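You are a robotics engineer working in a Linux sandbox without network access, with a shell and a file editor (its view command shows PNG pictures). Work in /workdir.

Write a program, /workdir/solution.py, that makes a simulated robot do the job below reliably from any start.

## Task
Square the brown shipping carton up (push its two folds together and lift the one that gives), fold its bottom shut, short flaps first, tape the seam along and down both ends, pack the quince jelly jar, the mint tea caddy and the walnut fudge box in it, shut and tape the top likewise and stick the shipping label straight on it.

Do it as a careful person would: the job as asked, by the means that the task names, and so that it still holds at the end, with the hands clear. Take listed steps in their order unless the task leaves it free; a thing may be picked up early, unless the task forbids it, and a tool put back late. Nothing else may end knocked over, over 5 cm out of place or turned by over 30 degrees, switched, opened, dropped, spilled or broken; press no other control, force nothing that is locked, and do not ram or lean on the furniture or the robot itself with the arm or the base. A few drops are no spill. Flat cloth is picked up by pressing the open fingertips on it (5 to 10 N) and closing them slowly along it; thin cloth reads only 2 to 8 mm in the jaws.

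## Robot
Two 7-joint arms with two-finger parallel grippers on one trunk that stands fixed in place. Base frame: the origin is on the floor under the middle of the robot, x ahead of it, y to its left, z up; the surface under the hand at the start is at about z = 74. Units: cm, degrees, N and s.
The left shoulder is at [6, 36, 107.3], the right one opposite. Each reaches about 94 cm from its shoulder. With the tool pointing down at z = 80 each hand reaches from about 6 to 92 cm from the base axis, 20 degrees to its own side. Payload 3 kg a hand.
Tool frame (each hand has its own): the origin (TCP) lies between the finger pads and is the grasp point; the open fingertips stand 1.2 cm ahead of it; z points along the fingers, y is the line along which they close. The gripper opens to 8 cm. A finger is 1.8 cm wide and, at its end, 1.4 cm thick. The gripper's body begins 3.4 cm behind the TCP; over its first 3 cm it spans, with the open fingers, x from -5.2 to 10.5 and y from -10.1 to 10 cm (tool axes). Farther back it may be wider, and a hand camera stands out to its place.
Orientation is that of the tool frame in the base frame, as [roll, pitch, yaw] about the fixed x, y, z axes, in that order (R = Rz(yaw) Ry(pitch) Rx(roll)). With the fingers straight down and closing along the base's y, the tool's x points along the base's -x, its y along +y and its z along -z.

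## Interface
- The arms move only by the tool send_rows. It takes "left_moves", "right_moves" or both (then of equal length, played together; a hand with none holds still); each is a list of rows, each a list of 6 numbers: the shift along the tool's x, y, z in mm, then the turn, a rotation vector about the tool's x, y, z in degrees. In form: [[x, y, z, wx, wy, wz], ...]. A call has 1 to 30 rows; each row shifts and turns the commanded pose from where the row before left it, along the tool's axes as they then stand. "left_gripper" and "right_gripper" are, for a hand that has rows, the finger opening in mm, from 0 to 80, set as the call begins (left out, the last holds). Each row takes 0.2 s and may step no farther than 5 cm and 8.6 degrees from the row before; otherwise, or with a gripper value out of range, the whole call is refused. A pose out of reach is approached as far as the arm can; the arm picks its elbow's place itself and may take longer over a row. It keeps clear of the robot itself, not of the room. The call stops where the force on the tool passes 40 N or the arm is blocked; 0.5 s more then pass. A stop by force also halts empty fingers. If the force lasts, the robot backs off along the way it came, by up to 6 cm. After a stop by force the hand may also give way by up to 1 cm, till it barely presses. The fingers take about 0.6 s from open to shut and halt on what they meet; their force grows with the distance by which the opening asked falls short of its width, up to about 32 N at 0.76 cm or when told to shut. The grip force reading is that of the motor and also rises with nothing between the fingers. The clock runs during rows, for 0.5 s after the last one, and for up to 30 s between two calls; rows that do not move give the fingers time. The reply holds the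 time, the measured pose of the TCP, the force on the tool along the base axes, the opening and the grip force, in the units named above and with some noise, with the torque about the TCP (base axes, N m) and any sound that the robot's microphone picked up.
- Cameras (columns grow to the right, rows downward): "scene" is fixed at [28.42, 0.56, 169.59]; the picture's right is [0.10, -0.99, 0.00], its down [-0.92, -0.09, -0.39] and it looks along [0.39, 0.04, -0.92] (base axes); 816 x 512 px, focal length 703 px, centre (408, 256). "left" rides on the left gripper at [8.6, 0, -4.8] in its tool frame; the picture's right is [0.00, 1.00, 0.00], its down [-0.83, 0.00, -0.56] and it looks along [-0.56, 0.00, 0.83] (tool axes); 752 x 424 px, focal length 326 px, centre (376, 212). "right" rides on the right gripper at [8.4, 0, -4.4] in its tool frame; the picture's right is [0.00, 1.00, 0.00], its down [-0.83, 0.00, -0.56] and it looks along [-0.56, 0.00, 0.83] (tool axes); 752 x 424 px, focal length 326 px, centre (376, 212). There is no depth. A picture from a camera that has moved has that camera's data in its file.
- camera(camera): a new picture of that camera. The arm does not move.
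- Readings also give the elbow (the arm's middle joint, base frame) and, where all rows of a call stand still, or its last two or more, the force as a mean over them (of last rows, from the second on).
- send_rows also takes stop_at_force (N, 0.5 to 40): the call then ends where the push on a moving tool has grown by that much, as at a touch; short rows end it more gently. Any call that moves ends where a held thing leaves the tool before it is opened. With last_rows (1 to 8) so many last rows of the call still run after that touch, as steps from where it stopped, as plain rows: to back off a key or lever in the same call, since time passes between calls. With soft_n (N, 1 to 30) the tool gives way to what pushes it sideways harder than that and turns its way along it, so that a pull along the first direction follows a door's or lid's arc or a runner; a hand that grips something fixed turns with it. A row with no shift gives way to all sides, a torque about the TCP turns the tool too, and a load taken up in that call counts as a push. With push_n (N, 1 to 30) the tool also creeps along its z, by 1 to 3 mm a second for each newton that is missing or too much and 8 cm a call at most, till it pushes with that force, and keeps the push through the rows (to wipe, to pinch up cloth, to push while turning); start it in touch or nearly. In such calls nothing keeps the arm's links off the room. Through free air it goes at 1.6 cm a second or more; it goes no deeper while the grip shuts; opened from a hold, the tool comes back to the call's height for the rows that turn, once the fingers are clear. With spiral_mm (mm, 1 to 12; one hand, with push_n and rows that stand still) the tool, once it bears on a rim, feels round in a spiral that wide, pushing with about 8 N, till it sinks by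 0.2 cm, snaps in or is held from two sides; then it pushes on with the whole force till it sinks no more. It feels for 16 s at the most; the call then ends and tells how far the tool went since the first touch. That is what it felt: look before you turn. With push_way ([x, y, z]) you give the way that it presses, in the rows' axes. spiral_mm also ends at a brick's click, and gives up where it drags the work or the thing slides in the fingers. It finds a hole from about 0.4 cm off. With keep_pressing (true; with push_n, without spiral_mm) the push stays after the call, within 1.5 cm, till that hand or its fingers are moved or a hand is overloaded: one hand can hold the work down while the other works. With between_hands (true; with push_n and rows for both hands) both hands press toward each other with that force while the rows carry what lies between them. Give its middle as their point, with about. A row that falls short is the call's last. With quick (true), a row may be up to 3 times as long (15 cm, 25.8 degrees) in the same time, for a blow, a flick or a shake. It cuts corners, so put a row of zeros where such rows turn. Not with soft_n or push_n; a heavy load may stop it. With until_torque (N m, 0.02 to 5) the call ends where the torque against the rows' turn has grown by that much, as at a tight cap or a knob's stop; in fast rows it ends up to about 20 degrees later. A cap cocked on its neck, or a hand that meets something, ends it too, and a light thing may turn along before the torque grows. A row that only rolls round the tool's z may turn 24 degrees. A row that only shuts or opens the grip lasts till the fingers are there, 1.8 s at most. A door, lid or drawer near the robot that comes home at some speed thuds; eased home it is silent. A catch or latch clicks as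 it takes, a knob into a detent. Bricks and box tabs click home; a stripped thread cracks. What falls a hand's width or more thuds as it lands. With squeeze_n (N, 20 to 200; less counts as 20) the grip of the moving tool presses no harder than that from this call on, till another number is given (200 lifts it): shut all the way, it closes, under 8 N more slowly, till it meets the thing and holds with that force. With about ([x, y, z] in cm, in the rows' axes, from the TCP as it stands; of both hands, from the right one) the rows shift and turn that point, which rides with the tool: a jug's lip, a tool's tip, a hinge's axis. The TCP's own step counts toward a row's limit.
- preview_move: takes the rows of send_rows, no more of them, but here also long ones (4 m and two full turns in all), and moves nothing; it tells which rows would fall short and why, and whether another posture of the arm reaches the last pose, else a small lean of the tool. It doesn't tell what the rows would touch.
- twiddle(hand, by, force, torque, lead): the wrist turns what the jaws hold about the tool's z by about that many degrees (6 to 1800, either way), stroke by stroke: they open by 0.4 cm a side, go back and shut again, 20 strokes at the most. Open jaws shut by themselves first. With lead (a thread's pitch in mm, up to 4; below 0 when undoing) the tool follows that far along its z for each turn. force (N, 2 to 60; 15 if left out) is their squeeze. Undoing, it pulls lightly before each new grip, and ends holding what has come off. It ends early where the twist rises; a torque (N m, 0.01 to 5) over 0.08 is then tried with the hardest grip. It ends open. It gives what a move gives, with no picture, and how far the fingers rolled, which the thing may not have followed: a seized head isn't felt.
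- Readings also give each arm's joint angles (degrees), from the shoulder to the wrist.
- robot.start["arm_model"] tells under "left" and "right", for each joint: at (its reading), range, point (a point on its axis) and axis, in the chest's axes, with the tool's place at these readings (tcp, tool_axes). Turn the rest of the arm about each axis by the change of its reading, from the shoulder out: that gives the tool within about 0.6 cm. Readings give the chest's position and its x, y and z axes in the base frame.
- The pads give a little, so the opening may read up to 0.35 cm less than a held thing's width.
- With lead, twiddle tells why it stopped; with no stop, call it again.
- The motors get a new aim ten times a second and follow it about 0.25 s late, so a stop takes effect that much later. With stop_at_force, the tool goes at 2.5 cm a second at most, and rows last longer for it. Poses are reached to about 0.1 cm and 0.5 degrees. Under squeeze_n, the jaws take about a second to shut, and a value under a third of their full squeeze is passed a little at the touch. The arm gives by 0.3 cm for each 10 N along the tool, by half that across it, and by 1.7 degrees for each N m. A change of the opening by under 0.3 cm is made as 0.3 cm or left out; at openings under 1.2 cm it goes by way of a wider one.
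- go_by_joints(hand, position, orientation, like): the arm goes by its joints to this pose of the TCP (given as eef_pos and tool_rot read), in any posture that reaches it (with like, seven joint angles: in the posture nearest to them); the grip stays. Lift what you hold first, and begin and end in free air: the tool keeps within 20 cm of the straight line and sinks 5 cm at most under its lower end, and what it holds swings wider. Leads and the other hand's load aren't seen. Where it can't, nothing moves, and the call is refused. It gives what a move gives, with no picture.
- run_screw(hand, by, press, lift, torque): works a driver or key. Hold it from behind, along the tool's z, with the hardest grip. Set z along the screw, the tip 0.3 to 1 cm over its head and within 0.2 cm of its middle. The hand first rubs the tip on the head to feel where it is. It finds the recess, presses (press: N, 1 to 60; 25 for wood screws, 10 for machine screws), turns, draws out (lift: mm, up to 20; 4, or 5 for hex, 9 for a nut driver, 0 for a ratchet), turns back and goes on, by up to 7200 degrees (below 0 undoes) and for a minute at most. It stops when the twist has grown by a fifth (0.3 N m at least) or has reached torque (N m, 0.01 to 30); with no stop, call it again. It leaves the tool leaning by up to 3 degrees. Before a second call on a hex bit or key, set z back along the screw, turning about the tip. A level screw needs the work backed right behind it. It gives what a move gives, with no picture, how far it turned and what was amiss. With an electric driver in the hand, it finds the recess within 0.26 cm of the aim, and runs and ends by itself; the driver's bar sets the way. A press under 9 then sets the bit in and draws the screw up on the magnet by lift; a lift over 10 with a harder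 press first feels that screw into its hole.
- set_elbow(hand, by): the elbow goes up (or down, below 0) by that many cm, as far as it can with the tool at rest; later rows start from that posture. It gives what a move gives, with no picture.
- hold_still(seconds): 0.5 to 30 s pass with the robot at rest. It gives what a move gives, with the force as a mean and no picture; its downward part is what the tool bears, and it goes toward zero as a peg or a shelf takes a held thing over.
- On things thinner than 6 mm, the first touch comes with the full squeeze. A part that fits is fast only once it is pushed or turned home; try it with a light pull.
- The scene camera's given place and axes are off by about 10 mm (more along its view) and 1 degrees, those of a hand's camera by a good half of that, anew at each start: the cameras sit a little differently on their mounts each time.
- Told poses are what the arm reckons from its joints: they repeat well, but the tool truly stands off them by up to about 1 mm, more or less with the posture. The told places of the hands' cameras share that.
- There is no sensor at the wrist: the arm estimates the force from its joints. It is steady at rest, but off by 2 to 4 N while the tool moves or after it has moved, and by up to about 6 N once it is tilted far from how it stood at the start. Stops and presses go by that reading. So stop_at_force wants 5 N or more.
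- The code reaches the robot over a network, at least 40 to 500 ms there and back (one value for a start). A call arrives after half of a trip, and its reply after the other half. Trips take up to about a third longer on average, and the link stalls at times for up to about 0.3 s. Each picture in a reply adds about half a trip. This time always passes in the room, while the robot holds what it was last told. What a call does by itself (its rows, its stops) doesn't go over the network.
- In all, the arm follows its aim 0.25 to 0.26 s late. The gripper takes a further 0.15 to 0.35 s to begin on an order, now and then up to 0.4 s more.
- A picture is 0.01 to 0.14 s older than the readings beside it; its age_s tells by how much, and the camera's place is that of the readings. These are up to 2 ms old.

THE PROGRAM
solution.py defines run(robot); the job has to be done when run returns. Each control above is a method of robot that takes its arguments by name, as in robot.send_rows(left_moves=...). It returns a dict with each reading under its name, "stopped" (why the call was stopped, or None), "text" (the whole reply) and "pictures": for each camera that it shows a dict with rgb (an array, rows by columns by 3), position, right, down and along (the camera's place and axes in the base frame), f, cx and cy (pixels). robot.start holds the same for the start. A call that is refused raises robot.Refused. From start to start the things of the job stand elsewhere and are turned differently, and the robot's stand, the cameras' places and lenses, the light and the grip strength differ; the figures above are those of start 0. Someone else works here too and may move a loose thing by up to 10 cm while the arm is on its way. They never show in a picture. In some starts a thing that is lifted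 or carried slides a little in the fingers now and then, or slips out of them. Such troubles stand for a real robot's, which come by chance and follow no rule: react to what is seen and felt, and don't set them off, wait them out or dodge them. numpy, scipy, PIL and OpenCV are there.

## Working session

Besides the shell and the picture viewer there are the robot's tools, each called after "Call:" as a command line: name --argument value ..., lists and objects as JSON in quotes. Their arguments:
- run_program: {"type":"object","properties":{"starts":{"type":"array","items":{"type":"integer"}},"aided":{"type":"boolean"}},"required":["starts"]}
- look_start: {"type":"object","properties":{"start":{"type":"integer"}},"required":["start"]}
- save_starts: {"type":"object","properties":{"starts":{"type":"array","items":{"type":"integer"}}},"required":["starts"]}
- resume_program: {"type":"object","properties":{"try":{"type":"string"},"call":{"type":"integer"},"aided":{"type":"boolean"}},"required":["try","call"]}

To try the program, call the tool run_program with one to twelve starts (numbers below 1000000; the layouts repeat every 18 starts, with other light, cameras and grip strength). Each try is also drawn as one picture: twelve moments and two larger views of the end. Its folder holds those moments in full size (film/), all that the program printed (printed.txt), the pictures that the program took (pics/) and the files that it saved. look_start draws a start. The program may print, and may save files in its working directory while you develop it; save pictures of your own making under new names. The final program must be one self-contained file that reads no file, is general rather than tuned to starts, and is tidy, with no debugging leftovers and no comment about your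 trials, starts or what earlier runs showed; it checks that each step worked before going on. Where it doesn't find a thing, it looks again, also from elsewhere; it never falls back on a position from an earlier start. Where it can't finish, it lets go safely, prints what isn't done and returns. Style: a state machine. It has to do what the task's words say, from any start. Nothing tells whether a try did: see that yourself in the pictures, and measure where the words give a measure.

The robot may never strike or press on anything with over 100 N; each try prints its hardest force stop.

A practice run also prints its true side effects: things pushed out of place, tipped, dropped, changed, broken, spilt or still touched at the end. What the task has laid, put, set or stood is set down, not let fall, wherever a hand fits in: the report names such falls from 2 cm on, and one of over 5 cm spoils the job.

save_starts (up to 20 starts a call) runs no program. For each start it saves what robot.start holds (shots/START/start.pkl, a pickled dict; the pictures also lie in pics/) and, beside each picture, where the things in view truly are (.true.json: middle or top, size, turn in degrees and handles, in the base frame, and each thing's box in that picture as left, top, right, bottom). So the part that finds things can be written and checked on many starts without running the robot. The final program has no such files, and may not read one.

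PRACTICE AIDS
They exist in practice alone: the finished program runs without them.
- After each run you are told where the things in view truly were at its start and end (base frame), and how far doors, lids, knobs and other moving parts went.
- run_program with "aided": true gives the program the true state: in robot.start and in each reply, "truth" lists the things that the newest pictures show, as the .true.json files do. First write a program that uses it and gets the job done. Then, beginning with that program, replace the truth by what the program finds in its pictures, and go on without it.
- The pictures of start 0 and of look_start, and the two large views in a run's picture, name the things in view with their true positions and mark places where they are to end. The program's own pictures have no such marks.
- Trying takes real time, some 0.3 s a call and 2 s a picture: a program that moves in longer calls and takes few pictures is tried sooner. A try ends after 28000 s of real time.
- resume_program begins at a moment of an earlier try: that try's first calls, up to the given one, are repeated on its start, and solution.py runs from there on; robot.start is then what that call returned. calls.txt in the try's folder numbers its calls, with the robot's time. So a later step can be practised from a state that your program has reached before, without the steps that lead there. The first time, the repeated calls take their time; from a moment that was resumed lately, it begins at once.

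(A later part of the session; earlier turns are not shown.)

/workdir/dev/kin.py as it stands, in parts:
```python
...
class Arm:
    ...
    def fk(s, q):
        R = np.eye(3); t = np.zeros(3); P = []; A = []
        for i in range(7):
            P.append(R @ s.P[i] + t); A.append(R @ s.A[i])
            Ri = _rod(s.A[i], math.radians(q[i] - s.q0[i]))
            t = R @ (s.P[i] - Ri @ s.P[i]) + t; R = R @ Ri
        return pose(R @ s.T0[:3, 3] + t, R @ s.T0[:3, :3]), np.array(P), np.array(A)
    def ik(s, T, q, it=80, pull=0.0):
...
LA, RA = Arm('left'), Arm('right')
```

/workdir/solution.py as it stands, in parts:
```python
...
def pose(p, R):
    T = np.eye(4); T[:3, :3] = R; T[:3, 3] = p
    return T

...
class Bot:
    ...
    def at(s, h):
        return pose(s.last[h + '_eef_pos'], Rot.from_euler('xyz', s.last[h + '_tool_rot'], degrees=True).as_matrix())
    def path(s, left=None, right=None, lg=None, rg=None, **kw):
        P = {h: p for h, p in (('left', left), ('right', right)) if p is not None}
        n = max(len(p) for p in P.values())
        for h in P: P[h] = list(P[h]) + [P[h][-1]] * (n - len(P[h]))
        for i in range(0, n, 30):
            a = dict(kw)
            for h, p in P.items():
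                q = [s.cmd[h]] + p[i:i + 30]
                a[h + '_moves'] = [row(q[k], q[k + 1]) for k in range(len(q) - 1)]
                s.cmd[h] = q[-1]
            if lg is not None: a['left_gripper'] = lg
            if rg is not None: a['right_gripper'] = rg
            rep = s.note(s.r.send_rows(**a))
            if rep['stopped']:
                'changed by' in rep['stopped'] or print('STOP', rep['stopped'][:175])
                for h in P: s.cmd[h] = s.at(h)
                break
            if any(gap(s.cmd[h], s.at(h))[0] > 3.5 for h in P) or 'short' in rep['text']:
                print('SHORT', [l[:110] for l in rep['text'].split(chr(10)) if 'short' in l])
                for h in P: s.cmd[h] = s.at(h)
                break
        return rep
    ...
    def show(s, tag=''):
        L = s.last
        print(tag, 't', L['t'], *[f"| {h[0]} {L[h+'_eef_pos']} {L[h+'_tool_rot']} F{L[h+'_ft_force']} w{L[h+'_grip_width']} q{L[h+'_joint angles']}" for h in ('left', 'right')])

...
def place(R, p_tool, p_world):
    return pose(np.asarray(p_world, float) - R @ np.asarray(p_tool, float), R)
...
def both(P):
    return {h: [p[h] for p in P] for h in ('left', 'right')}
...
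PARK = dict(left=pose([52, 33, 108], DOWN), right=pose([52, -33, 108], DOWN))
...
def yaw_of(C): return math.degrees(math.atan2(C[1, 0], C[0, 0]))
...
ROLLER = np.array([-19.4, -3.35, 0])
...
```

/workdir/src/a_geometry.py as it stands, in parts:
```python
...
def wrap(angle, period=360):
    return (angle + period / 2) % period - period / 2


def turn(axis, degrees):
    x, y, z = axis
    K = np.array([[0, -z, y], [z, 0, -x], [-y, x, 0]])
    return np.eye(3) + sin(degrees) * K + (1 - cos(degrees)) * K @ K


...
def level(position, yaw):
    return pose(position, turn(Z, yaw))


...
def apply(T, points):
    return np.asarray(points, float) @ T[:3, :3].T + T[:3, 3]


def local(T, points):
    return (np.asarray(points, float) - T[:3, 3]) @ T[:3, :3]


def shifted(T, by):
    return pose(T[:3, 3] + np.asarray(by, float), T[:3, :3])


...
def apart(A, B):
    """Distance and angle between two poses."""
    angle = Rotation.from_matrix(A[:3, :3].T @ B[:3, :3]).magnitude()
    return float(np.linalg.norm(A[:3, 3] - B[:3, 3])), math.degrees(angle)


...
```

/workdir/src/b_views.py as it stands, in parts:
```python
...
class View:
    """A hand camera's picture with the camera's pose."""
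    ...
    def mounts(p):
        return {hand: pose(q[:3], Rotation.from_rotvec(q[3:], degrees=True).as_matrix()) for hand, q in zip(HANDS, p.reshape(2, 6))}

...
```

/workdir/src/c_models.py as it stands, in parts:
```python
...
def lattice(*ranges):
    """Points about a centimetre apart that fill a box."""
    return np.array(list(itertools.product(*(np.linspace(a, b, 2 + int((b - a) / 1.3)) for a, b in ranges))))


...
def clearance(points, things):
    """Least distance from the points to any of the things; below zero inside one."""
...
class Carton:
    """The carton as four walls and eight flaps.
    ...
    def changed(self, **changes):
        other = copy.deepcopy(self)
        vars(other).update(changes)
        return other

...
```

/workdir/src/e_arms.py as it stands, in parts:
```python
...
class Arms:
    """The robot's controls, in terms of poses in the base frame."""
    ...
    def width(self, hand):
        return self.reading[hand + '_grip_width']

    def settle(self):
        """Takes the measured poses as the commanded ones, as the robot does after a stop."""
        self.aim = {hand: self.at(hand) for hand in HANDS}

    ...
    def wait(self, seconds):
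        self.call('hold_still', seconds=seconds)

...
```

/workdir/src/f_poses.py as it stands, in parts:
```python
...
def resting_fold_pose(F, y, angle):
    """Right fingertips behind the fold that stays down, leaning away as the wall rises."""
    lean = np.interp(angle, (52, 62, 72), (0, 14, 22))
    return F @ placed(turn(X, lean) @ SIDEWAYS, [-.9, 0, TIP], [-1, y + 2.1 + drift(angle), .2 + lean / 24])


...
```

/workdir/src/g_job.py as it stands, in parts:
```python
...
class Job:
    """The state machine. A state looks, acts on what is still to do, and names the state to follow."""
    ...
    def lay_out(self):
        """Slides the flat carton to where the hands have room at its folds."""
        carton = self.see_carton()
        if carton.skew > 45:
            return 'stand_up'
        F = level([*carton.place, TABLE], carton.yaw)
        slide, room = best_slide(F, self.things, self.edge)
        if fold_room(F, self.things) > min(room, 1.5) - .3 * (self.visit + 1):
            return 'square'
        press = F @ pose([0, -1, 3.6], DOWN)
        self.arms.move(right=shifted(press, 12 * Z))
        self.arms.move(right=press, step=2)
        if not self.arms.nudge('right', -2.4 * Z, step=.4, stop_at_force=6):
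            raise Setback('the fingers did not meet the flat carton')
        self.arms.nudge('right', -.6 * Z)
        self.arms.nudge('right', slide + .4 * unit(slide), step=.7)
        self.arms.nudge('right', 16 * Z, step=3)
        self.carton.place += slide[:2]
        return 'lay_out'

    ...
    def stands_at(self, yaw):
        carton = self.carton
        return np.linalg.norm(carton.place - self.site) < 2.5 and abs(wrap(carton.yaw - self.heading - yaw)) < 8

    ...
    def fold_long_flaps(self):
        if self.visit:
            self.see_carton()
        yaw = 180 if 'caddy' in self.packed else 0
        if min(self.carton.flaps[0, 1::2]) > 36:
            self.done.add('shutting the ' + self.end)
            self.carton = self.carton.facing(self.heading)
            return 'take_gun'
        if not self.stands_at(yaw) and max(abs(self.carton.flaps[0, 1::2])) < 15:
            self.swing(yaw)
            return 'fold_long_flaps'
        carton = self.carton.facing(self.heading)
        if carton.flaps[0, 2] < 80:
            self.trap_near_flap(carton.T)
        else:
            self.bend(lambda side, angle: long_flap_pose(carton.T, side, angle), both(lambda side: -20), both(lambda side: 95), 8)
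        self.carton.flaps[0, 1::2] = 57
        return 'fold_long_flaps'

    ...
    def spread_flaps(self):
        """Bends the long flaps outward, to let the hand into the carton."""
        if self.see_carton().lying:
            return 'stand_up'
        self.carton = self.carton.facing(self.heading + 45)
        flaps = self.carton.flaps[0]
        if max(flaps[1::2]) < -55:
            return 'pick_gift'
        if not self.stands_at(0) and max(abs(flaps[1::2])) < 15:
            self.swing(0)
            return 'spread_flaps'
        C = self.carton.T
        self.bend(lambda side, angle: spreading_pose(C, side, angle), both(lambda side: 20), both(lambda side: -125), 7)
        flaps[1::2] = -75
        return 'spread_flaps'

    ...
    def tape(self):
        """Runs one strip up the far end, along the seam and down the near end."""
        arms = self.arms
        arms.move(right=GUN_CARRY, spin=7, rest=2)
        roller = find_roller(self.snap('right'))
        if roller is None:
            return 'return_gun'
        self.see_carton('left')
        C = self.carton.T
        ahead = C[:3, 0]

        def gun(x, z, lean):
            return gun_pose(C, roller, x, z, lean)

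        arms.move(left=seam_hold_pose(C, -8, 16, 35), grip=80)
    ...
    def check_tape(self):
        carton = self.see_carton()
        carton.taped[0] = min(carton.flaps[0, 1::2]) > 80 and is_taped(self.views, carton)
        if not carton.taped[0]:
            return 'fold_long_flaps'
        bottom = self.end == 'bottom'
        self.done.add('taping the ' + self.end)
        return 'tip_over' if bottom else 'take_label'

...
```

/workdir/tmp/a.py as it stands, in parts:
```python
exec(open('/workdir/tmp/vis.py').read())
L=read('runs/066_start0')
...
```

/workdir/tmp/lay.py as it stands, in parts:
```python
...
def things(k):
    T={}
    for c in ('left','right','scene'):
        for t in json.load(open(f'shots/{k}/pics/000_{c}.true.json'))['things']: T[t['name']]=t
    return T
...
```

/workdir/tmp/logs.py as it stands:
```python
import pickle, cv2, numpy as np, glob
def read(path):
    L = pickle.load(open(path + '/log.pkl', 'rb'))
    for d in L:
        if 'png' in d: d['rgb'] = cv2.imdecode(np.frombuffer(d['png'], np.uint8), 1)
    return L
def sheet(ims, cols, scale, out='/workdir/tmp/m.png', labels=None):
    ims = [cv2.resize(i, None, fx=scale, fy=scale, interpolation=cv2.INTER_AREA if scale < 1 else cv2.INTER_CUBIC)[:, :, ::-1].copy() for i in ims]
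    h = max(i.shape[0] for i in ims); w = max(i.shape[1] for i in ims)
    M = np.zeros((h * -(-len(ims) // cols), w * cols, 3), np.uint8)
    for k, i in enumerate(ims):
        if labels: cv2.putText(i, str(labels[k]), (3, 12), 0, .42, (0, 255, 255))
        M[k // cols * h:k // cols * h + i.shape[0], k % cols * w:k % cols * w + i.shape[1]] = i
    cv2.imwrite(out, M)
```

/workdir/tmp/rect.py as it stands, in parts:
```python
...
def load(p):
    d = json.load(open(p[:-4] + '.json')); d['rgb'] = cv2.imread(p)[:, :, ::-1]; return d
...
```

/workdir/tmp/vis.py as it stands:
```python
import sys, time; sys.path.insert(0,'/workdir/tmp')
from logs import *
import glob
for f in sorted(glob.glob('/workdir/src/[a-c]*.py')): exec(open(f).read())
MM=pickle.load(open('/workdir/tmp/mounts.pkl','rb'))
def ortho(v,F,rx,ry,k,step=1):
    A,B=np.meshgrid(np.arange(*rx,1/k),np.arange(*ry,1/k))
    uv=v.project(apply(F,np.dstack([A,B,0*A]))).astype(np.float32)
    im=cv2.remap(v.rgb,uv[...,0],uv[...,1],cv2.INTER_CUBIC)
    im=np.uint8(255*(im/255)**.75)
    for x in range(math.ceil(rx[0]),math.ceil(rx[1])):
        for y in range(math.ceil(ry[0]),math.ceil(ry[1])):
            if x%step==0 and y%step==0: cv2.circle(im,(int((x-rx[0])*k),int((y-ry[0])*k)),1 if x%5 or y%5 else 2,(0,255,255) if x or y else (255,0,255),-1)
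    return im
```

```bash
cd /workdir; df -h . | tail -1; du -sh runs; python3 - <<'E'
s=open('src/g_job.py').read()
s=s.replace("abs(wrap(carton.yaw - self.heading - yaw)) < 8","abs(wrap(carton.yaw - self.heading - yaw, 180)) < 8")
open('src/g_job.py','w').write(s)
E
cat > dev/truth.py <<'E'


# ---- dev: truth -> models
CN = 'brown shipping carton'
TN = {'jar': 'quince jelly jar', 'caddy': 'mint tea caddy', 'fudge': 'walnut fudge box', 'gun': 'red tape gun', 'label': 'shipping label',
      'mailing board': 'mailing board', 'gift board': 'gift board'}
def merged(views):
    return {t['name']: t for v in views for t in v.truth or []}
def true_thing(name, T):
    t = T.get(TN[name])
    if not t: return None
    return level([*t['centre'][:2], TABLE], wrap(t['yaw'] + {'gun': 0, 'label': 90, 'mailing board': 90}.get(name, -90)))
def true_K(T):
    g = lambda n: T.get((CN + ' ' + n).strip())
    al = [180 - g(n)['now'] if n[0] == 'b' else g(n)['now'] for n in ('left wall', 'right wall', 'back wall') if g(n)]
    al = float(np.mean(al)) if al else 90.
    d = np.array([-cos(al), sin(al), 0]); n = np.array([sin(al), cos(al), 0])
    W = {'front': -7.5 * d - .175 * Y, 'back': 7.5 * d + .175 * Y, 'left': 11 * X + .175 * n, 'right': -11 * X - .175 * n}
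    P, Q, F = [], [], {}
    for w, p in W.items():
        t = g('' if w == 'front' else w + ' wall')
        if t: P.append(p); Q.append(t['centre'])
        for e, s in (('top', 1), ('bottom', -1)):
            t = g(f'{w} {e} flap')
            if t: P.append(p + Z * s * (5.1 if w in ('front', 'back') else 4.7)); Q.append(t['pivot']); F[w, s] = t['now']
    if len(P) < 3: return None
    P, Q = np.array(P), np.array(Q, float)
    R = Rotation.align_vectors(Q - Q.mean(0), P - P.mean(0))[0].as_matrix()
    return pose(Q.mean(0) - R @ P.mean(0), R), al, F
def true_carton(T, guess):
    k = true_K(T)
    if k is None: return None
    K, al, F = k; best = None
    for sx, sy in itertools.product((1, -1), repeat=2):
        sz = sx * sy; R = K[:3, :3] * [sx, sy, sz]; skew = al if sx * sy < 0 else 180 - al
        for lying in (False, True):
            M = R @ turn(Z, skew - 90) @ turn(Y, 90) if lying else R
            if M[2, 2] < cos(9): continue
            c = guess.changed(place=K[:2, 3].copy(), yaw=yaw_of(M), lying=lying, skew=skew)
            for e, s in enumerate((sz, -sz)):
                for i, w in enumerate((('left', 'right')[sx < 0], ('back', 'front')[sy < 0], ('right', 'left')[sx < 0], ('front', 'back')[sy < 0])):
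                    if (w, s) in F: c.flaps[e, i] = F[w, s]
            c.top_first = sz > 0; c.height = K[2, 3]
            cost = abs(wrap(c.yaw - guess.yaw))
            if best is None or cost < best[0]: best = cost, c
    return best and best[1]
def true_roller(T, tool):
    g = T.get(TN['gun'])
    if not g: return None
    c, h = local(tool, g['centre']), local(tool, g['handles'][0])
    return ROLLER + [c[0] + 3.1, 0, c[2] + (c[2] - h[2]) * 14.6 / 9.4]
def show(c):
    if c is None: return 'None'
    return '%s %.1f,%.1f y%.1f s%.0f %s/%s' % ('LY' if c.lying else 'ST', *c.place, c.yaw, c.skew, *(','.join('%.0f' % a for a in f) for f in c.flaps))
E
cat > dev/trace.py <<'E'


# ---- dev: logging
import pickle, sys, time
LOG = dict(pictures=[], finds=[]); TRACE = open('trace.txt', 'w'); JOB = []
def note(*a): print(*a, file=TRACE, flush=True)
def fmt(v, n=1): return ','.join(f'%.{n}f' % x for x in v)
_call, _snap, _init = Arms.call, Job.snap, Job.__init__
NCALL = [0]
def call(self, control, **a):
    n = len(self.sounds); NCALL[0] += 1
    try: s = _call(self, control, **a)
    except Setback as e:
        note('   REFUSED', control, e); raise
    r = self.reading; f = sys._getframe(1)
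    while f.f_back and not isinstance(f.f_locals.get('self'), Job): f = f.f_back
    hands = [h for h in HANDS if h + '_moves' in a or a.get('hand') == h] or HANDS
    note(' #%d %.0fs %s:%d' % (NCALL[0], r['t'], f.f_code.co_name, f.f_lineno), 'JUMP' * (control == 'go_by_joints'), *[f"{h[0].upper()} {fmt(r[h + '_eef_pos'])} F{fmt(r[h + '_ft_force'], 0)} w{r[h + '_grip_width']:.2f} q{fmt(r[h + '_joint angles'], 0)} e{r[h + '_elbow'][1]:.0f}" for h in hands],
         *self.sounds[n:], 'STOP ' + s[:150] if s else '', *[l[:140] for l in r['text'].split('\n') if 'reach' in l or 'short' in l])
    return s
def snap(self, hand):
    r = self.arms.robot.camera(camera=hand); p = r['pictures'][hand]; NCALL[0] += 1
    v = View(hand, p, self.mounts[hand]); v.truth = r.get('truth'); v.tool = self.arms.at(hand); v.index = len(LOG['pictures'])
    LOG['pictures'].append(dict({k: x for k, x in p.items() if k != 'rgb'}, hand=hand, truth=v.truth, tool=v.tool, width=self.arms.width(hand), state=STATE[0], call=NCALL[0],
                                other=self.arms.at('left' if hand == 'right' else 'right')))
    return v
def init(self, robot):
    _init(self, robot); JOB[:] = [self]
Arms.call, Job.snap, Job.__init__ = call, snap, init
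STATE = ['']
def dump():
    j = JOB[0]; LOG['mounts'] = j.mounts
    pickle.dump(LOG, open('log.pkl', 'wb'))
def plain(x): return dict(vars(x)) if isinstance(x, Carton) else x
SAVES = {}
def traced(name):
    f = getattr(Job, name)
    def g(self, *a):
        if name != 'recover':
            STATE[0] = name
            SAVES[NCALL[0]] = name, copy.deepcopy({k: plain(v) for k, v in vars(self).items() if k not in ('arms', 'views')})
            LOG['saves'] = SAVES
        note('==', name, self.visit, 'after call', NCALL[0])
        try: return f(self, *a)
        except Setback as e:
            note('!! SETBACK', name, str(e)[:200]); print('!', name, '#%d' % NCALL[0], str(e)[:90]); raise
        finally: dump()
    setattr(Job, name, g)
for _n in STATES_DEV: traced(_n)
E
cat > dev/aided.py <<'E'


# ---- dev: truth in place of vision
def logged(kind, views, guess, out, text):
    LOG['finds'].append(dict(kind=kind, views=[v.index for v in views], guess=plain(guess), out=plain(out), state=STATE[0])); note('   >', kind, text)
    return out
def find_carton(views, guess):
    c = true_carton(merged(views), guess); return logged('carton', views, guess, c, show(c) + '   (guess ' + show(guess) + ')')
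def find_flat_carton(views): return find_carton(views, Carton([0, 0], 0, True, 2))
def find_edge(views): return true_carton(merged(views), Carton([0, 0], 0, True, 2)).place[0] - 18
def find_thing(name, views, guess=None):
    T = true_thing(name, merged(views)); return logged(name, views, guess, T, T is not None and '%s y%.0f' % (fmt(T[:2, 3]), yaw_of(T)))
def find_roller(view):
    r = true_roller(merged([view]), view.tool); return logged('roller', [view], None, r, r is not None and fmt(r))
def is_taped(views, carton): return logged('tape', views, carton, True, '')
def find_stuck_label(views, carton):
    t = merged(views).get(TN['label']); T = None
    if t and abs(local(carton.T, t['centre'])[2] - LID) < 1: T = level(t['centre'], carton.yaw + wrap(t['yaw'] + 90 - carton.yaw, 180))
    return logged('stuck', views, carton, T, T is not None and fmt(local(carton.T, T[:3, 3])) + ' y%.1f' % (yaw_of(T) - carton.yaw))
E
cat > build.py <<'E'
"""python3 build.py final|aided|shadow [extra files] [--resume RUN CALL] [--until STATE[:END]]"""
import sys, glob, re, pickle
mode = sys.argv[1]; args = sys.argv[2:]
s = ''.join(open(f).read() for f in sorted(glob.glob('/workdir/src/*.py')))
if mode != 'final':
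    names = sorted(set(re.findall(r"(?:return|else|state = |: )\s*'([a-z_]+)'", s)) & set(re.findall(r'    def (\w+)\(self\):', s)) | {'survey', 'recover'})
    s += '\nSTATES_DEV = %r\n' % names + open('/workdir/dev/truth.py').read() + open('/workdir/dev/trace.py').read() + open(f'/workdir/dev/{mode}.py').read()
    for a in args:
        if a.endswith('.py'): s += open(a).read()
    if '--until' in args:
        st, _, end = args[args.index('--until') + 1].partition(':')
        s += f"\n_u = Job.{st}\nJob.{st} = lambda self: None if {end!r} in ('', self.end) else _u(self)\n"
    if '--resume' in args:
        run, call = args[args.index('--resume') + 1:][:2]
        name, state = pickle.load(open(f'/workdir/runs/{run}/log.pkl', 'rb'))['saves'][int(call)]
        s += f"""
_state = pickle.loads({pickle.dumps(state, 2)!r})
def _resume(self):
    self.arms.wait(.5); self.arms.settle(); vars(self).update(_state); NCALL[0] += {call}
    c = self.carton; self.carton = Carton([0, 0], 0, True); vars(self.carton).update(c)
    return {name!r}
Job.survey = _resume
_Arms = Arms.__init__
def _ai(self, robot):
    self.robot, self.sounds = robot, []; self.reading = robot.hold_still(seconds=.5); self.settle()
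Arms.__init__ = _ai
"""
open('/workdir/solution.py', 'w').write(s)
print(mode, len(s.split('\n')), 'lines')
E
cat > tmp/mock.py <<'E'
"""Kinematic mock: reach and clearances over the layouts."""
import sys, json, glob, os, pickle
os.chdir('/workdir/tmp')
K = {}; exec(open('/workdir/dev/kin.py').read(), K)
for f in sorted(glob.glob('/workdir/src/*.py')): exec(compile(open(f).read(), f, 'exec'))
exec(open('/workdir/dev/truth.py').read())
ARM = dict(left=K['LA'], right=K['RA'])
def wrist_points():
    return np.array([[5.5 * cos(a), 5.5 * sin(a), z] for a in range(0, 360, 30) for z in (-10, -14, -18, -22, -26)])
class Fake:
    class Refused(Exception): pass
    def __init__(s, n):
        s.T = {}
        for f in glob.glob(f'/workdir/shots/{n}/pics/*.true.json'): s.T.update({t['name']: t for t in json.load(open(f))['things']})
        s.q = {h: EASY_JOINTS[h].copy() for h in HANDS}; s.cmd = dict(PARK); s.w = dict(left=8., right=8.); s.t = 0; s.bad = {}; s.calls = 0; s.pics = 0
        for h in HANDS: s.q[h] = ARM[h].ik(PARK[h], s.q[h], pull=.2)[0]
        s.start = s.reply()
    def reply(s, stopped=None):
        r = dict(t=s.t, stopped=stopped, text='')
        for h in HANDS:
            r.update({h + '_eef_pos': s.cmd[h][:3, 3], h + '_tool_rot': Rotation.from_matrix(s.cmd[h][:3, :3]).as_euler('xyz', degrees=True), h + '_ft_force': [0, 0, 0], h + '_grip_width': s.w[h], h + '_joint angles': s.q[h]})
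        return r
    def where(s):
        f = sys._getframe(2)
        while f.f_back and not isinstance(f.f_locals.get('self'), Job): f = f.f_back
        s.job = f.f_locals['self']; return f.f_code.co_name, f.f_lineno
    def flag(s, at, what, v):
        k = (at[0], s.job.end[0] * (at[0] == 'tape') + (s.job.held or '' if 'gift' in at[0] else ''), what); s.bad[k] = max(s.bad.get(k, (-99, 0)), (round(float(v), 1), at[1]))
    def send_rows(s, **a):
        at = s.where(); s.calls += 1; job = s.job
        for h in HANDS:
            rows = a.get(h + '_moves')
            if not rows: continue
            assert 1 <= len(rows) <= 30
            g = a.get(h + '_gripper')
            if g is not None:
                s.w[h] = g / 10
                if g == 0: s.w[h] = {'pinch': .35, 'take_gun': 2.2, 'pick_gift': BERTHS[[n for n in GIFTS if n not in job.packed][0]].width if len(job.packed) < 3 else 0}.get(at[0], 0)
            if 'stop_at_force' in a and at[0] in ('square', 'lay_out') and a['stop_at_force'] == 6: rows = rows[:4]
            last = s.cmd[h]
            for i, r in enumerate(rows):
                assert np.linalg.norm(r[:3]) <= 50 and np.linalg.norm(r[3:]) <= 8.6, r
                s.cmd[h] = s.cmd[h] @ pose(np.array(r[:3]) / 10, Rotation.from_rotvec(r[3:], degrees=True).as_matrix())
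                if np.max(np.divide(apart(last, s.cmd[h]), (2.5, 6))) < 1 and i < len(rows) - 1: continue
                last = s.cmd[h]
                s.q[h], e = ARM[h].ik(s.cmd[h], s.q[h], 20, .2)
                if e[0] > .4 or e[1] > 1.5: s.flag(at, h[0] + ' reach', max(e[0], e[1] / 3))
                ey = ARM[h].fk(s.q[h])[1][:, 1].max()
                if job.site is None: continue
                if ey + 7 > job.site[1] + 63.5: s.flag(at, 'wall', ey + 7 - job.site[1] - 63.5)
                if s.cmd[h][2, 3] < 108:
                    P = apply(s.cmd[h], np.vstack([hand_points(round(s.w[h], 1)), wrist_points()]))
                    for n, T in job.things.items():
                        if n == job.held or (at[0] in ('take_gun', 'return_gun') and n == 'gun') or (at[0] == 'take_label' and n == 'label') or (at[0] == 'pick_gift' and n == [m for m in GIFTS if m not in job.packed][0]): continue
                        if job.held == 'gun' and h == 'right' and at[0] == 'tape': P2 = np.vstack([P, apply(s.cmd[h] @ np.linalg.inv(GUN_GRIP), np.vstack([lattice(b[0], b[1], (1.2, 7)) for b in BULK['gun']]))])
                        else: P2 = P
                        c = clearance(P2, {n: T})
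                        if c < .8: s.flag(at, h[0] + ' ' + n, -c)
                    leaf = (P[:, 0] - (s.cx + 22) - (P[:, 2] - 74) * .25)[abs(P[:, 1] - job.site[1]) < 19]
                    if len(leaf) and leaf.max() > -1: s.flag(at, h[0] + ' leaflet', leaf.max())
            s.t += .2 * len(rows) * (1 if 'left_moves' not in a or h == 'left' else 0)
        s.t += .7
        return s.reply('changed by' if a.get('stop_at_force') in (6, 9) else None)
    def hold_still(s, seconds): s.t += seconds; return s.reply()
    def go_by_joints(s, hand, position, orientation, like):
        at = s.where(); s.cmd[hand] = pose(position, Rotation.from_euler('xyz', orientation, degrees=True).as_matrix())
        s.q[hand], e = ARM[hand].ik(s.cmd[hand], like, 80, .1); s.t += 4
        if e[0] > .4 or e[1] > 1.5: s.flag(at, 'jump', max(e[0], e[1] / 3))
        return s.reply()
import functools
hand_points = functools.lru_cache(None)(hand_points)
def go(n):
    R = Fake(n); g = globals()
    flat = true_carton(R.T, Carton([0, 0], 0, True, 2)); R.cx = flat.place[0]
    def snap(self, hand): R.pics += 1; return View(hand, dict(rgb=np.zeros((4, 4, 3)), f=1, cx=1, cy=1, position=X, along=Z, right=X))
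    Job.snap = snap
    g.update(calibrate=lambda v: (both(lambda s: np.eye(4)), 999), find_edge=lambda v: R.cx - 18, find_flat_carton=lambda v: flat, find_carton=lambda v, c: c,
             find_thing=lambda name, v, guess=None: true_thing(name, R.T) if guess is None else guess, find_roller=lambda v: ROLLER, is_taped=lambda v, c: True,
             find_stuck_label=lambda v, c: c.T @ pose([0, -3.7, LID]), print=lambda *a: None)
    run(R); del g['print']
    j = R.job
    print(n, 'site', np.round(j.site, 1), 't%.0f c%d p%d' % (R.t, R.calls, R.pics), len(j.done), '; '.join(f"{k[0]}{':' + k[1] if k[1] else ''} {k[2]} {v[0]}@{v[1]}" for k, v in R.bad.items()), flush=True)
for n in sys.argv[1:]: go(int(n))
E
python3 build.py aided; time python3 tmp/mock.py 0
```

```text
/dev/vda        252G  2.2G   79G   3% /
758M	runs
aided 1173 lines
0 site [59.5  4. ] t961 c298 p70 7 pick_gift l caddy -0.8@414; tape:t r leaflet -1.0@352/workdir/src/e_arms.py:49: UserWarning: Gimbal lock detected. Setting third angle to zero since it is not possible to uniquely determine all angles.
  self.reading = getattr(self.robot, control)(**arguments)

real	0m8.047s
user	0m8.081s
sys	0m0.072s
```

```bash
cd /workdir; (python3 -W ignore tmp/mock.py 1 2 3 4 5 6 7 8 > tmp/o1.txt & python3 -W ignore tmp/mock.py 9 10 11 12 13 14 15 16 17 > tmp/o2.txt; wait); cat tmp/o1.txt tmp/o2.txt | sed 's/t9.. c... p.. 7//'
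```

```text
1 site [63.7 -6. ]  square r label 0.1@124; square l caddy -0.7@118; square r mailing board 0.2@120; put_gift:jar l reach 50.9@428; put_gift l reach 16.6@436; look l reach 33.0@30Traceback (most recent call last):
  File "/workdir/tmp/mock.py", line 83, in <module>
    for n in sys.argv[1:]: go(int(n))
                           ~~^^^^^^^^
  File "/workdir/tmp/mock.py", line 82, in go
    print(n, 'site', np.round(j.site, 1), 't%.0f c%d p%d' % (R.t, R.calls, R.pics), len(j.done), '; '.join(f"{k[0]}{':' + k[1] if k[1] else ''} {k[2]} {v[0]}@{v[1]}" for k, v in R.bad.items()), flush=True)
                     ~~~~~~~~^^^^^^^^^^^
    return _wrapfunc(a, 'round', decimals=decimals, out=out)
    return _wrapit(obj, method, *args, **kwds)
    result = getattr(arr, method)(*args, **kwds)
TypeError: unsupported operand type(s) for *: 'NoneType' and 'float'
Traceback (most recent call last):
  File "/workdir/tmp/mock.py", line 83, in <module>
    for n in sys.argv[1:]: go(int(n))
                           ~~^^^^^^^^
  File "/workdir/tmp/mock.py", line 82, in go
    print(n, 'site', np.round(j.site, 1), 't%.0f c%d p%d' % (R.t, R.calls, R.pics), len(j.done), '; '.join(f"{k[0]}{':' + k[1] if k[1] else ''} {k[2]} {v[0]}@{v[1]}" for k, v in R.bad.items()), flush=True)
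                     ~~~~~~~~^^^^^^^^^^^
TypeError: unsupported operand type(s) for *: 'NoneType' and 'float'
```

```bash
cd /workdir; cat tmp/layouts.py; python3 - <<'E'
exec(open('/workdir/dev/kin.py').read())
print(LA.rng.tolist(), RA.rng.tolist())
E
```

```text
import json, numpy as np
def layout(s):
    T={}
    for c in ('scene','left','right'):
        for t in json.load(open(f'/workdir/shots/{s}/pics/000_{c}.true.json'))['things']: T[t['name']]=t
    if 'brown shipping carton' in T: c=np.array(T['brown shipping carton']['centre'][:2])
    else: c=np.array(T['brown shipping carton back wall']['centre'][:2])+[0,15]
    return c,T
def outline(t,n=60):
    a=np.radians(t['yaw']); u=np.array([np.cos(a),np.sin(a)]); v=np.array([-u[1],u[0]]); p=np.array(t['centre'][:2])
    if 'jar' in t['name'] or 'caddy' in t['name']:
        k=np.linspace(0,6.283,n); return p+2.7*np.c_[np.cos(k),np.sin(k)]
    P=[p+i*u*t['size'][0]/2+j*v*t['size'][1]/2 for i,j in ((1,1),(1,-1),(-1,-1),(-1,1),(1,1))]
    return np.vstack([np.linspace(P[i],P[i+1],n) for i in range(4)])
if __name__=='__main__':
  for s in range(18):
    c,T=layout(s); o=lambda n: outline(T[n])-c if n in T else np.zeros((0,2))
    def ext(P,x0,x1,f): 
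        P=P[(P[:,0]>x0)&(P[:,0]<x1)]; return round(float(f(P[:,1])),1) if len(P) else None
    G=np.vstack([o(n) for n in ('quince jelly jar','mint tea caddy')])
    print(s,'mail: flat',ext(o('mailing board'),-20,5.3,np.max),'fing',ext(o('mailing board'),-12,-4.5,np.max),'| giftboard flat',ext(o('gift board'),-20,5.3,np.min),'fing',ext(o('gift board'),-11,-3.5,np.min),'cyl body',ext(G,-17.5,3,np.min),'box',ext(G,-10,-4.5,np.min),'fudge',ext(o('walnut fudge box'),-17.5,3,np.min),'feeder x',o('label feeder')[:,0].min().round(1) if 'label feeder' in T else None, 'leaf', np.round(np.array(T['carton leaflet']['centre'][:2])-c,1) if 'carton leaflet' in T else None)
  for s in range(18):
    c,T=layout(s)
    if 'carton leaflet' in T: print(T['carton leaflet']); break
  print([T[n] for n in T if 'gift' in n or 'mailing' in n])
[[-164.0, 164.0], [-99.0, 99.0], [-164.0, 164.0], [6.0, 174.0], [-164.0, 164.0], [-33.0, 179.0], [-209.0, 119.0]] [[-164.0, 164.0], [-99.0, 99.0], [-164.0, 164.0], [6.0, 174.0], [-164.0, 164.0], [-33.0, 179.0], [-209.0, 119.0]]
```

```bash
cd /workdir; python3 - <<'E'
s=open('tmp/mock.py').read()
s=s.replace("def go(n):\n    R = Fake(n); g = globals()\n","""def things_of(T):
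    T0 = Fake(0).T; out = {n: true_thing(n, T) for n in BULK}
    for group in (('gift board', 'fudge', 'jar', 'caddy'), ('mailing board', 'gun', 'label')):
        ref = [n for n in group if out[n] is not None][0]
        for n in group:
            if out[n] is None: out[n] = out[ref] @ np.linalg.inv(true_thing(ref, T0)) @ true_thing(n, T0)
    return out
def go(n):
    R = Fake(n); g = globals(); TH = things_of(R.T)
    if os.environ.get('SHOW'): print({k: [round(x) for x in (*v[:2, 3], yaw_of(v))] for k, v in TH.items() if 'board' not in k})
""").replace("true_thing(name, R.T) if guess is None","TH[name] if guess is None")
s=s.replace("flat = true_carton(R.T, Carton([0, 0], 0, True, 2)); R.cx","flat = true_carton(R.T, Carton([0, 0], 0, True, 2)) or Carton(np.add(R.T[CN]['centre'][:2], [0, -7.5]), 0, True, 2); R.cx")
s=s.replace("                if e[0] > .4 or e[1] > 1.5: s.flag(at, h[0] + ' reach', max(e[0], e[1] / 3))","""                if e[0] > .4 or e[1] > 1.5:
                    s.flag(at, h[0] + ' reach', max(e[0], e[1] / 3))
                    q2, e2 = ARM[h].ik(s.cmd[h], EASY_JOINTS[h], 60, .2)
                    if e2[0] + e2[1] / 3 < e[0] + e[1] / 3 - .3: s.q[h] = q2; s.flag(at, h[0] + ' posture', 0)""")
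s=s.replace("t%.0f c%d p%d' % (R.t, R.calls, R.pics), len(j.done),","', len(j.done),").replace("'; '.join(f\"{k[0]}","'; '.join(f\"{k[0]}")
open('tmp/mock.py','w').write(s)
E
cat > tmp/mockall.sh <<'E'
cd /workdir; (python3 -W ignore tmp/mock.py 0 1 2 3 4 5 6 7 8 > tmp/o1.txt 2>&1 & python3 -W ignore tmp/mock.py 9 10 11 12 13 14 15 16 17 > tmp/o2.txt 2>&1; wait); cat tmp/o1.txt tmp/o2.txt
E
SHOW=1 bash tmp/mockall.sh | tr -d "'"
```

```text
{label: [71, -22, 4], gun: [63, -35, 4], jar: [82, 33, -7], caddy: [72, 34, -7], fudge: [63, 36, -7]}
0 site [59.5  4. ]  7 pick_gift l caddy -0.8@414; tape:t r leaflet -1.0@352
{label: [79, -34, -5], gun: [70, -45, -5], jar: [59, 23, 177], caddy: [68, 23, 177], fudge: [78, 22, 177]}
1 site [63.7 -6. ]  7 square r label 0.1@124; square l caddy -0.7@118; square r mailing board 0.2@120; put_gift:jar l reach 30.9@428; put_gift:jar l posture 0.0@428
{label: [79, -35, -8], gun: [69, -46, -8], jar: [81, 21, -21], caddy: [72, 25, -21], fudge: [63, 28, -21]}
2 site [63.7 -6. ]  7 
{label: [73, -30, -10], gun: [63, -41, -10], jar: [55, 26, -173], caddy: [64, 27, -173], fudge: [74, 28, -173]}
3 site [59.5 -1. ]  7 square r label -0.4@124; square l jar -0.6@120; square l caddy -0.0@118; square r mailing board 0.2@120; pick_gift l caddy -0.8@414; put_gift:jar l reach 20.6@428; put_gift:jar l posture 0.0@428; tape:t r leaflet -1.0@352
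{label: [73, -23, 4], gun: [66, -36, 4], jar: [54, 30, -170], caddy: [64, 31, -170], fudge: [73, 33, -170]}
4 site [59.5  4. ]  7 square r label 0.3@117; square l gift board -0.8@118; square l jar 0.3@118; square l caddy 0.2@118; square r mailing board 0.2@118; put_gift:jar l reach 14.4@428; put_gift:jar l posture 0.0@428; tape:t r leaflet -1.0@352
{label: [77, -31, 2], gun: [69, -44, 2], jar: [62, 23, -173], caddy: [71, 24, -173], fudge: [81, 25, -173]}
5 site [63.7 -6. ]  7 square r label 0.3@117; square l jar -0.6@118; square r mailing board 0.2@120; pick_gift l caddy -0.8@414; put_gift:jar l reach 32.0@428; put_gift:jar l posture 0.0@428
{label: [78, -35, 0], gun: [69, -47, 0], jar: [60, 26, 169], caddy: [69, 24, 169], fudge: [79, 22, 169]}
6 site [63.7 -6. ]  7 pick_gift l caddy -0.8@414; put_gift:caddy wall 2.6@428; put_gift:caddy l reach 5.6@428; put_gift:caddy l posture 0.0@428
{label: [70, -37, 6], gun: [63, -51, 6], jar: [56, 24, 155], caddy: [64, 20, 155], fudge: [73, 16, 155]}
7 site [ 59.5 -11. ]  7 tape:b r reach 0.4@372; pick_gift l caddy -0.8@414; put_gift:caddy wall 7.9@428; put_gift:caddy l reach 4.9@428; put_gift:caddy l posture 0.0@428; tape:t r leaflet -1.0@352; tape:t wall 1.5@359
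{label: [72, -28, 0], gun: [64, -41, 0], jar: [71, 28, 6], caddy: [61, 27, 6], fudge: [52, 26, 6]}
8 site [59.5 -1. ]  7 square r label 0.2@117; square l caddy -0.5@118; square r mailing board 0.2@120; tape:t r leaflet -1.0@352
{label: [73, -24, 1], gun: [65, -37, 1], jar: [54, 35, 172], caddy: [64, 33, 172], fudge: [73, 32, 172]}
9 site [59.5  4. ]  7 put_gift:caddy wall 0.0@428; put_gift:caddy l reach 5.7@428; put_gift:caddy l posture 0.0@428; tape:t r leaflet -1.0@352
{label: [70, -28, -1], gun: [62, -40, -1], jar: [54, 27, 177], caddy: [63, 27, 177], fudge: [73, 26, 177]}
10 site [59.5 -1. ]  7 square r label 0.0@124; square l jar 0.0@118; square l caddy 0.2@118; square r mailing board 0.2@118; pick_gift l caddy -0.7@414; put_gift:caddy wall 1.4@428; put_gift:caddy l reach 8.9@428; put_gift:caddy l posture 0.0@428; tape:t r leaflet -1.0@352
{label: [78, -32, 6], gun: [70, -45, 6], jar: [59, 27, 169], caddy: [69, 25, 169], fudge: [78, 23, 169]}
11 site [63.7 -6. ]  7 pick_gift l caddy -0.8@414; put_gift:caddy wall 3.1@428; put_gift:caddy l reach 5.2@428; put_gift:caddy l posture 0.0@428
{label: [72, -34, -4], gun: [63, -46, -4], jar: [55, 24, -178], caddy: [64, 24, -178], fudge: [74, 24, -178]}
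12 site [59.5 -6. ]  7 square l jar -0.2@118; square l caddy -0.4@118; put_gift:jar l reach 20.6@428; put_gift:jar l posture 0.0@428; tape:t r leaflet -1.0@352
{label: [79, -34, 3], gun: [71, -46, 3], jar: [77, 20, -14], caddy: [68, 23, -13], fudge: [59, 25, -14]}
13 site [63.7 -6. ]  7 pick_gift l caddy -0.7@414
{label: [78, -38, -4], gun: [69, -50, -4], jar: [60, 20, -180], caddy: [69, 20, -180], fudge: [79, 20, -180]}
14 site [ 63.7 -11. ]  7 square l caddy 0.2@118; square r label -0.7@118; pick_gift l caddy -0.8@414; put_gift:jar l reach 30.6@428; put_gift:jar l posture 0.0@428
{label: [84, -34, -5], gun: [74, -45, -5], jar: [62, 26, 166], caddy: [71, 24, 166], fudge: [80, 22, 166]}
15 site [68.7 -6. ]  7 square r label -0.6@124; square r mailing board 0.2@120; tape:b l reach 1.7@370; tape:b l posture 0.0@365; tip_over l reach 5.5@205; tip_over l posture 0.0@206; stand_up wall 0.0@159; pick_gift l caddy -0.8@414; put_gift:jar l reach 36.9@428; put_gift:jar l posture 0.0@428; look l reach 1.4@31; look l posture 0.0@31; look wall 0.4@30; tape:t l reach 0.9@370; tape:t l posture 0.0@371; smooth_label l reach 0.9@486; smooth_label l posture 0.0@486
{label: [84, -29, -1], gun: [75, -41, -1], jar: [64, 33, 163], caddy: [73, 30, 163], fudge: [82, 27, 163]}
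16 site [68.7 -1. ]  7 tip_over l reach 6.3@205; tip_over l posture 0.0@206; put_gift:jar l reach 28.9@428; put_gift:jar l posture 0.0@428
{label: [81, -18, -2], gun: [72, -31, -2], jar: [80, 35, -11], caddy: [71, 37, -11], fudge: [62, 39, -11]}
17 site [68.7  9. ]  7 lay_out r reach 1.3@103; lay_out r posture 0.0@100; square r label 0.1@124; square l caddy 0.2@118; square r mailing board 0.2@118; tip_over l reach 5.2@205; tip_over l posture 0.0@205; pick_gift l caddy -0.8@414; swing r reach 4.8@182; swing r posture 0.0@182; pinch r reach 2.0@168
```

```bash
cd /workdir; cat > tmp/a.py <<'E'
import sys; sys.argv=['x']
exec(open('/workdir/tmp/mock.py').read())
for n in range(18):
    R=Fake(n); TH=things_of(R.T); flat = true_carton(R.T, Carton([0, 0], 0, True, 2)) or Carton(np.add(R.T[CN]['centre'][:2], [0, -7.5]), 0, True, 2)
    F=level([*flat.place,TABLE],0); out=[]
    for dx in (-4,-6.5,-9,-11.5):
        best=None
        for dy in np.arange(-3,5,.25):
            G=shifted(F,[dx,dy,0]); H=hand_points(3.2)
            L=apply(G@pose([0,19.85,1.4],SIDEWAYS),H); Rr=apply(G@pose([-1,-19.85,1.4],SIDEWAYS),H)
            Rt=np.vstack([apply(resting_fold_pose(G,-19.4,a),H) for a in (62,67,72,80)])
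            c={k+':'+m[:4]:clearance(P,{m:T}) for k,P in (('L',L),('R',Rr),('T',Rt)) for m,T in TH.items()}
            if best is None or min(c.values())>best[0]: best=(min(c.values()),dy,sorted(c,key=c.get)[:2])
        out.append('%.1f@%.1f %s'%(best[0],best[1],','.join(best[2])))
    print(n,' | '.join(out))
E
python3 -W ignore tmp/a.py
```

```text
0 0.9@3.8 T:mail,R:labe | 0.9@3.8 T:mail,R:labe | 0.9@1.5 T:mail,R:mail | 0.9@1.2 T:mail,R:mail
1 -0.2@1.0 R:mail,L:cadd | -0.1@1.2 R:mail,L:cadd | -0.2@-0.2 R:mail,T:mail | -0.2@1.2 R:mail,L:jar
2 0.9@2.0 T:mail,R:mail | 0.9@2.2 T:mail,R:mail | 0.9@2.5 T:mail,R:mail | 0.9@2.2 T:mail,R:mail
3 -0.2@-0.2 R:mail,L:jar | -0.3@-1.0 T:mail,R:mail | -0.4@-0.8 T:mail,R:mail | -0.3@-0.8 T:mail,R:mail
4 -0.2@-2.0 R:mail,T:mail | -0.2@-2.2 R:mail,T:mail | -0.2@-2.5 R:mail,T:mail | -0.2@-2.5 R:mail,T:mail
5 -1.2@-1.8 T:labe,R:labe | -0.2@0.0 R:mail,T:mail | -0.2@-0.2 R:mail,T:mail | -0.2@-0.2 R:mail,T:mail
6 0.9@0.8 T:mail,R:labe | 0.9@-0.5 T:mail,R:mail | 0.9@-0.5 T:mail,R:mail | 0.9@-0.5 T:mail,R:mail
7 0.0@2.5 L:fudg,R:labe | 0.9@3.0 T:mail,R:labe | 0.9@0.5 T:mail,R:mail | 0.9@0.2 T:mail,R:mail
8 -0.3@-2.0 R:labe,T:labe | -0.1@0.0 L:cadd,R:mail | 0.4@0.5 L:fudg,R:mail | 0.3@0.5 L:gift,L:fudg
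9 0.7@1.0 R:labe,T:labe | 0.9@-0.2 T:mail,R:mail | 0.9@-0.5 T:mail,R:mail | 0.9@-0.5 T:mail,R:mail
10 -0.8@0.8 R:labe,T:labe | -0.1@0.2 R:mail,L:cadd | -0.2@0.2 R:mail,L:jar | -0.2@0.2 R:mail,L:jar
11 0.5@3.0 L:cadd,R:labe | 0.9@1.0 T:mail,R:mail | 0.9@0.8 T:mail,R:mail | 0.9@0.5 T:mail,R:mail
12 0.6@1.2 R:labe,T:labe | 0.7@1.0 R:mail,L:jar | 0.6@1.0 R:mail,L:jar | 0.5@1.2 L:jar,R:mail
13 0.8@0.0 T:labe,R:labe | 0.9@0.0 T:mail,R:mail | 0.9@0.0 T:mail,R:mail | 0.9@-0.2 T:mail,R:mail
14 0.7@2.2 R:mail,L:jar | 0.5@2.2 R:mail,L:jar | 0.5@2.5 L:jar,R:mail | 0.5@2.5 L:jar,R:mail
15 0.2@1.2 R:mail,L:fudg | 0.3@1.8 L:cadd,L:fudg | 0.5@2.0 R:mail,L:cadd | 0.9@2.2 T:mail,R:mail
16 0.9@1.0 T:mail,R:mail | 0.9@1.0 T:mail,R:mail | 0.9@1.0 T:mail,R:mail | 0.9@1.0 T:mail,R:mail
17 -0.6@0.8 L:cadd,R:labe | -0.1@0.5 L:cadd,R:mail | 0.1@0.8 L:cadd,R:mail | 0.9@1.5 T:mail,R:mail
```

```bash
cd /workdir; cat > tmp/a.py <<'E'
import sys; sys.argv=['x']
exec(open('/workdir/tmp/mock.py').read())
H=hand_points(3.2); fing=H[H[:,2]>-1.1]; body=H[(H[:,0]>-2.15)&(H[:,2]<-3.3)]; box=H[H[:,0]<-2.15]
def lim(P,things,sign):
    # largest shift toward sign that keeps 0.3 clear
    for d in np.arange(-6,12,.1):
        if clearance(P+[0,sign*d,0],things)<.3: return d
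    return 12
for n in range(18):
    R=Fake(n); TH=things_of(R.T); flat = true_carton(R.T, Carton([0, 0], 0, True, 2)) or Carton(np.add(R.T[CN]['centre'][:2], [0, -7.5]), 0, True, 2)
    F=level([*flat.place,TABLE],0); out=[]
    for dx in (-6,-9,-11.5):
        G=shifted(F,[dx,0,0]); TL=G@pose([0,19.85,1.4],SIDEWAYS); TR=G@pose([-1,-19.85,1.4],SIDEWAYS)
        r=lim(apply(TR,fing),TH,-1); rt=lim(np.vstack([apply(TR,H)]+[apply(resting_fold_pose(G,-19.4,a),H[H[:,2]<-3.3]) for a in (62,67,72)]),{k:TH[k] for k in('gun','label')},-1)
        out.append('f%.1f b%.1f x%.1f t%.1f'%(*[r+lim(apply(TL,P),TH,1) for P in (fing,body,box)],rt-r))
    print(n,' | '.join(out))
E
python3 -W ignore tmp/a.py
```

```text
0 f4.8 b4.5 x11.0 t-2.0 | f5.4 b4.8 x11.2 t10.0 | f11.4 b5.1 x11.4 t10.0
1 f1.2 b2.2 x-0.7 t10.0 | f1.2 b2.0 x-0.8 t9.9 | f1.4 b2.2 x-0.7 t9.7
2 f4.9 b3.6 x10.5 t10.2 | f5.8 b4.4 x10.2 t10.1 | f6.9 b5.9 x10.4 t9.5
3 f-1.0 b-0.2 x-3.0 t10.3 | f-1.9 b-0.8 x-3.9 t10.2 | f-1.7 b-0.4 x-3.5 t9.4
4 f-0.1 b0.8 x-1.9 t4.0 | f-0.4 b0.9 x-2.2 t10.0 | f-0.5 b1.1 x-1.9 t10.0
5 f0.5 b1.5 x-1.5 t4.3 | f0.3 b1.6 x-1.5 t9.9 | f0.6 b1.7 x-1.4 t9.9
6 f6.1 b6.5 x4.2 t4.6 | f6.7 b6.6 x5.0 t10.0 | f7.2 b7.0 x5.2 t10.0
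7 f6.2 b5.7 x4.5 t-2.2 | f7.9 b6.0 x6.7 t3.8 | f9.4 b7.5 x7.6 t10.0
8 f0.8 b0.4 x-0.6 t4.7 | f0.5 b0.3 x11.7 t10.0 | f0.2 b0.3 x11.7 t10.0
9 f4.8 b5.4 x2.9 t4.4 | f5.3 b5.5 x3.6 t9.9 | f5.6 b5.9 x3.6 t9.9
10 f1.1 b2.1 x-0.8 t-1.3 | f1.2 b2.0 x-0.7 t10.0 | f1.3 b2.1 x-0.7 t9.9
11 f5.1 b5.5 x3.2 t3.9 | f6.0 b5.8 x4.5 t10.1 | f6.7 b6.6 x4.8 t10.1
12 f3.2 b4.1 x1.1 t5.4 | f2.9 b3.9 x0.8 t10.0 | f2.7 b3.8 x0.7 t9.9
13 f3.6 b4.1 x1.8 t10.0 | f4.5 b4.3 x12.8 t10.0 | f5.3 b4.8 x13.0 t9.9
14 f2.7 b3.8 x0.7 t5.7 | f2.5 b3.6 x0.5 t10.0 | f2.4 b3.5 x0.4 t9.9
15 f2.0 b0.3 x0.2 t10.0 | f2.6 b2.8 x0.7 t10.0 | f3.4 b3.0 x2.1 t9.5
16 f5.3 b5.6 x3.5 t10.0 | f6.3 b5.5 x5.2 t9.9 | f7.0 b6.2 x5.2 t9.9
17 f1.3 b1.0 x-0.6 t4.9 | f1.8 b2.1 x-0.1 t9.9 | f2.2 b2.0 x11.2 t9.9
```

```bash
cd /workdir; cat > tmp/a.py <<'E'
import sys; sys.argv=['x']
exec(open('/workdir/tmp/mock.py').read())
H=hand_points(2.4); fing=H[H[:,2]>-1.1]; body=H[(H[:,0]>-2.15)&(H[:,2]<-3.3)]; box=H[H[:,0]<-2.15]
def lim(P,things,sign):
    for d in np.arange(-6,6,.1):
        if clearance(P+[0,sign*d,0],things)<.3: return d
    return 6
for n in (1,3,4,5,8,10,12,14,15,17):
    R=Fake(n); TH=things_of(R.T); flat = true_carton(R.T, Carton([0, 0], 0, True, 2)) or Carton(np.add(R.T[CN]['centre'][:2], [0, -7.5]), 0, True, 2)
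    F=level([*flat.place,TABLE],0); out=[]
    for dx in (-12,-13,-14,-15,-16):
        G=shifted(F,[dx,0,0]); TL=G@pose([-1.5,19.85,1.4],SIDEWAYS); TR=G@pose([-1.5,-19.85,1.4],SIDEWAYS)
        O=apply(G,lattice((-12.7,12.7),(-18.5,18.5),(.5,.5)))
        r=min(lim(apply(TR,H),TH,-1),lim(O[O[:,1]<F[1,3]-15],TH,-1))
        out.append('f%.1f b%.1f x%.1f'%(*[r+lim(apply(TL,P),TH,1) for P in (np.vstack([fing,local(TL,O[O[:,1]>F[1,3]+15])]),body,box)],))
    print(n,' | '.join(out))
E
python3 -W ignore tmp/a.py; python3 - <<'E'
exec(open('/workdir/tmp/vis.py').read())
L=read('runs/066_start3'); v=[d for d in L if d['tag']=='cal0']
sheet([d['rgb'][::-1,::-1] for d in v],1,1.3)
E
```

```text
1 f1.4 b2.2 x-0.7 | f1.5 b2.3 x-0.6 | f1.5 b2.3 x-0.6 | f3.9 b4.6 x1.9 | f3.9 b4.6 x6.5
3 f-1.8 b-0.7 x-3.8 | f-2.0 b-0.8 x-3.9 | f-2.1 b-0.8 x-1.6 | f0.3 b1.7 x5.8 | f2.6 b1.7 x5.8
4 f-0.2 b1.2 x-1.9 | f-0.4 b1.2 x-1.9 | f-0.3 b1.3 x0.2 | f-0.2 b1.4 x6.9 | f2.2 b1.6 x7.0
5 f0.4 b1.7 x3.3 | f0.6 b1.8 x4.3 | f2.7 b1.8 x4.3 | f2.8 b1.9 x4.3 | f2.9 b2.0 x4.4
8 f0.1 b0.4 x5.7 | f-0.0 b0.4 x5.7 | f-0.0 b0.4 x5.7 | f0.2 b0.3 x5.7 | f0.1 b0.4 x5.7
10 f1.4 b2.2 x-0.6 | f1.5 b2.4 x-0.5 | f1.5 b2.4 x-0.5 | f1.6 b2.4 x5.3 | f1.6 b2.4 x5.3
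12 f2.8 b3.8 x0.7 | f2.8 b3.9 x0.8 | f2.7 b3.8 x1.0 | f2.7 b3.8 x5.2 | f5.0 b3.8 x5.2
14 f2.6 b3.7 x0.6 | f2.5 b3.6 x0.5 | f2.4 b3.5 x0.7 | f2.5 b3.6 x3.8 | f6.0 b5.8 x6.0
15 f3.1 b3.2 x1.9 | f3.4 b3.4 x2.0 | f3.6 b3.7 x2.3 | f6.2 b6.2 x4.8 | f6.4 b6.6 x5.1
17 f2.6 b2.4 x5.2 | f2.8 b2.6 x5.2 | f3.0 b2.8 x5.2 | f3.2 b2.8 x5.2 | f3.4 b2.7 x5.2
```

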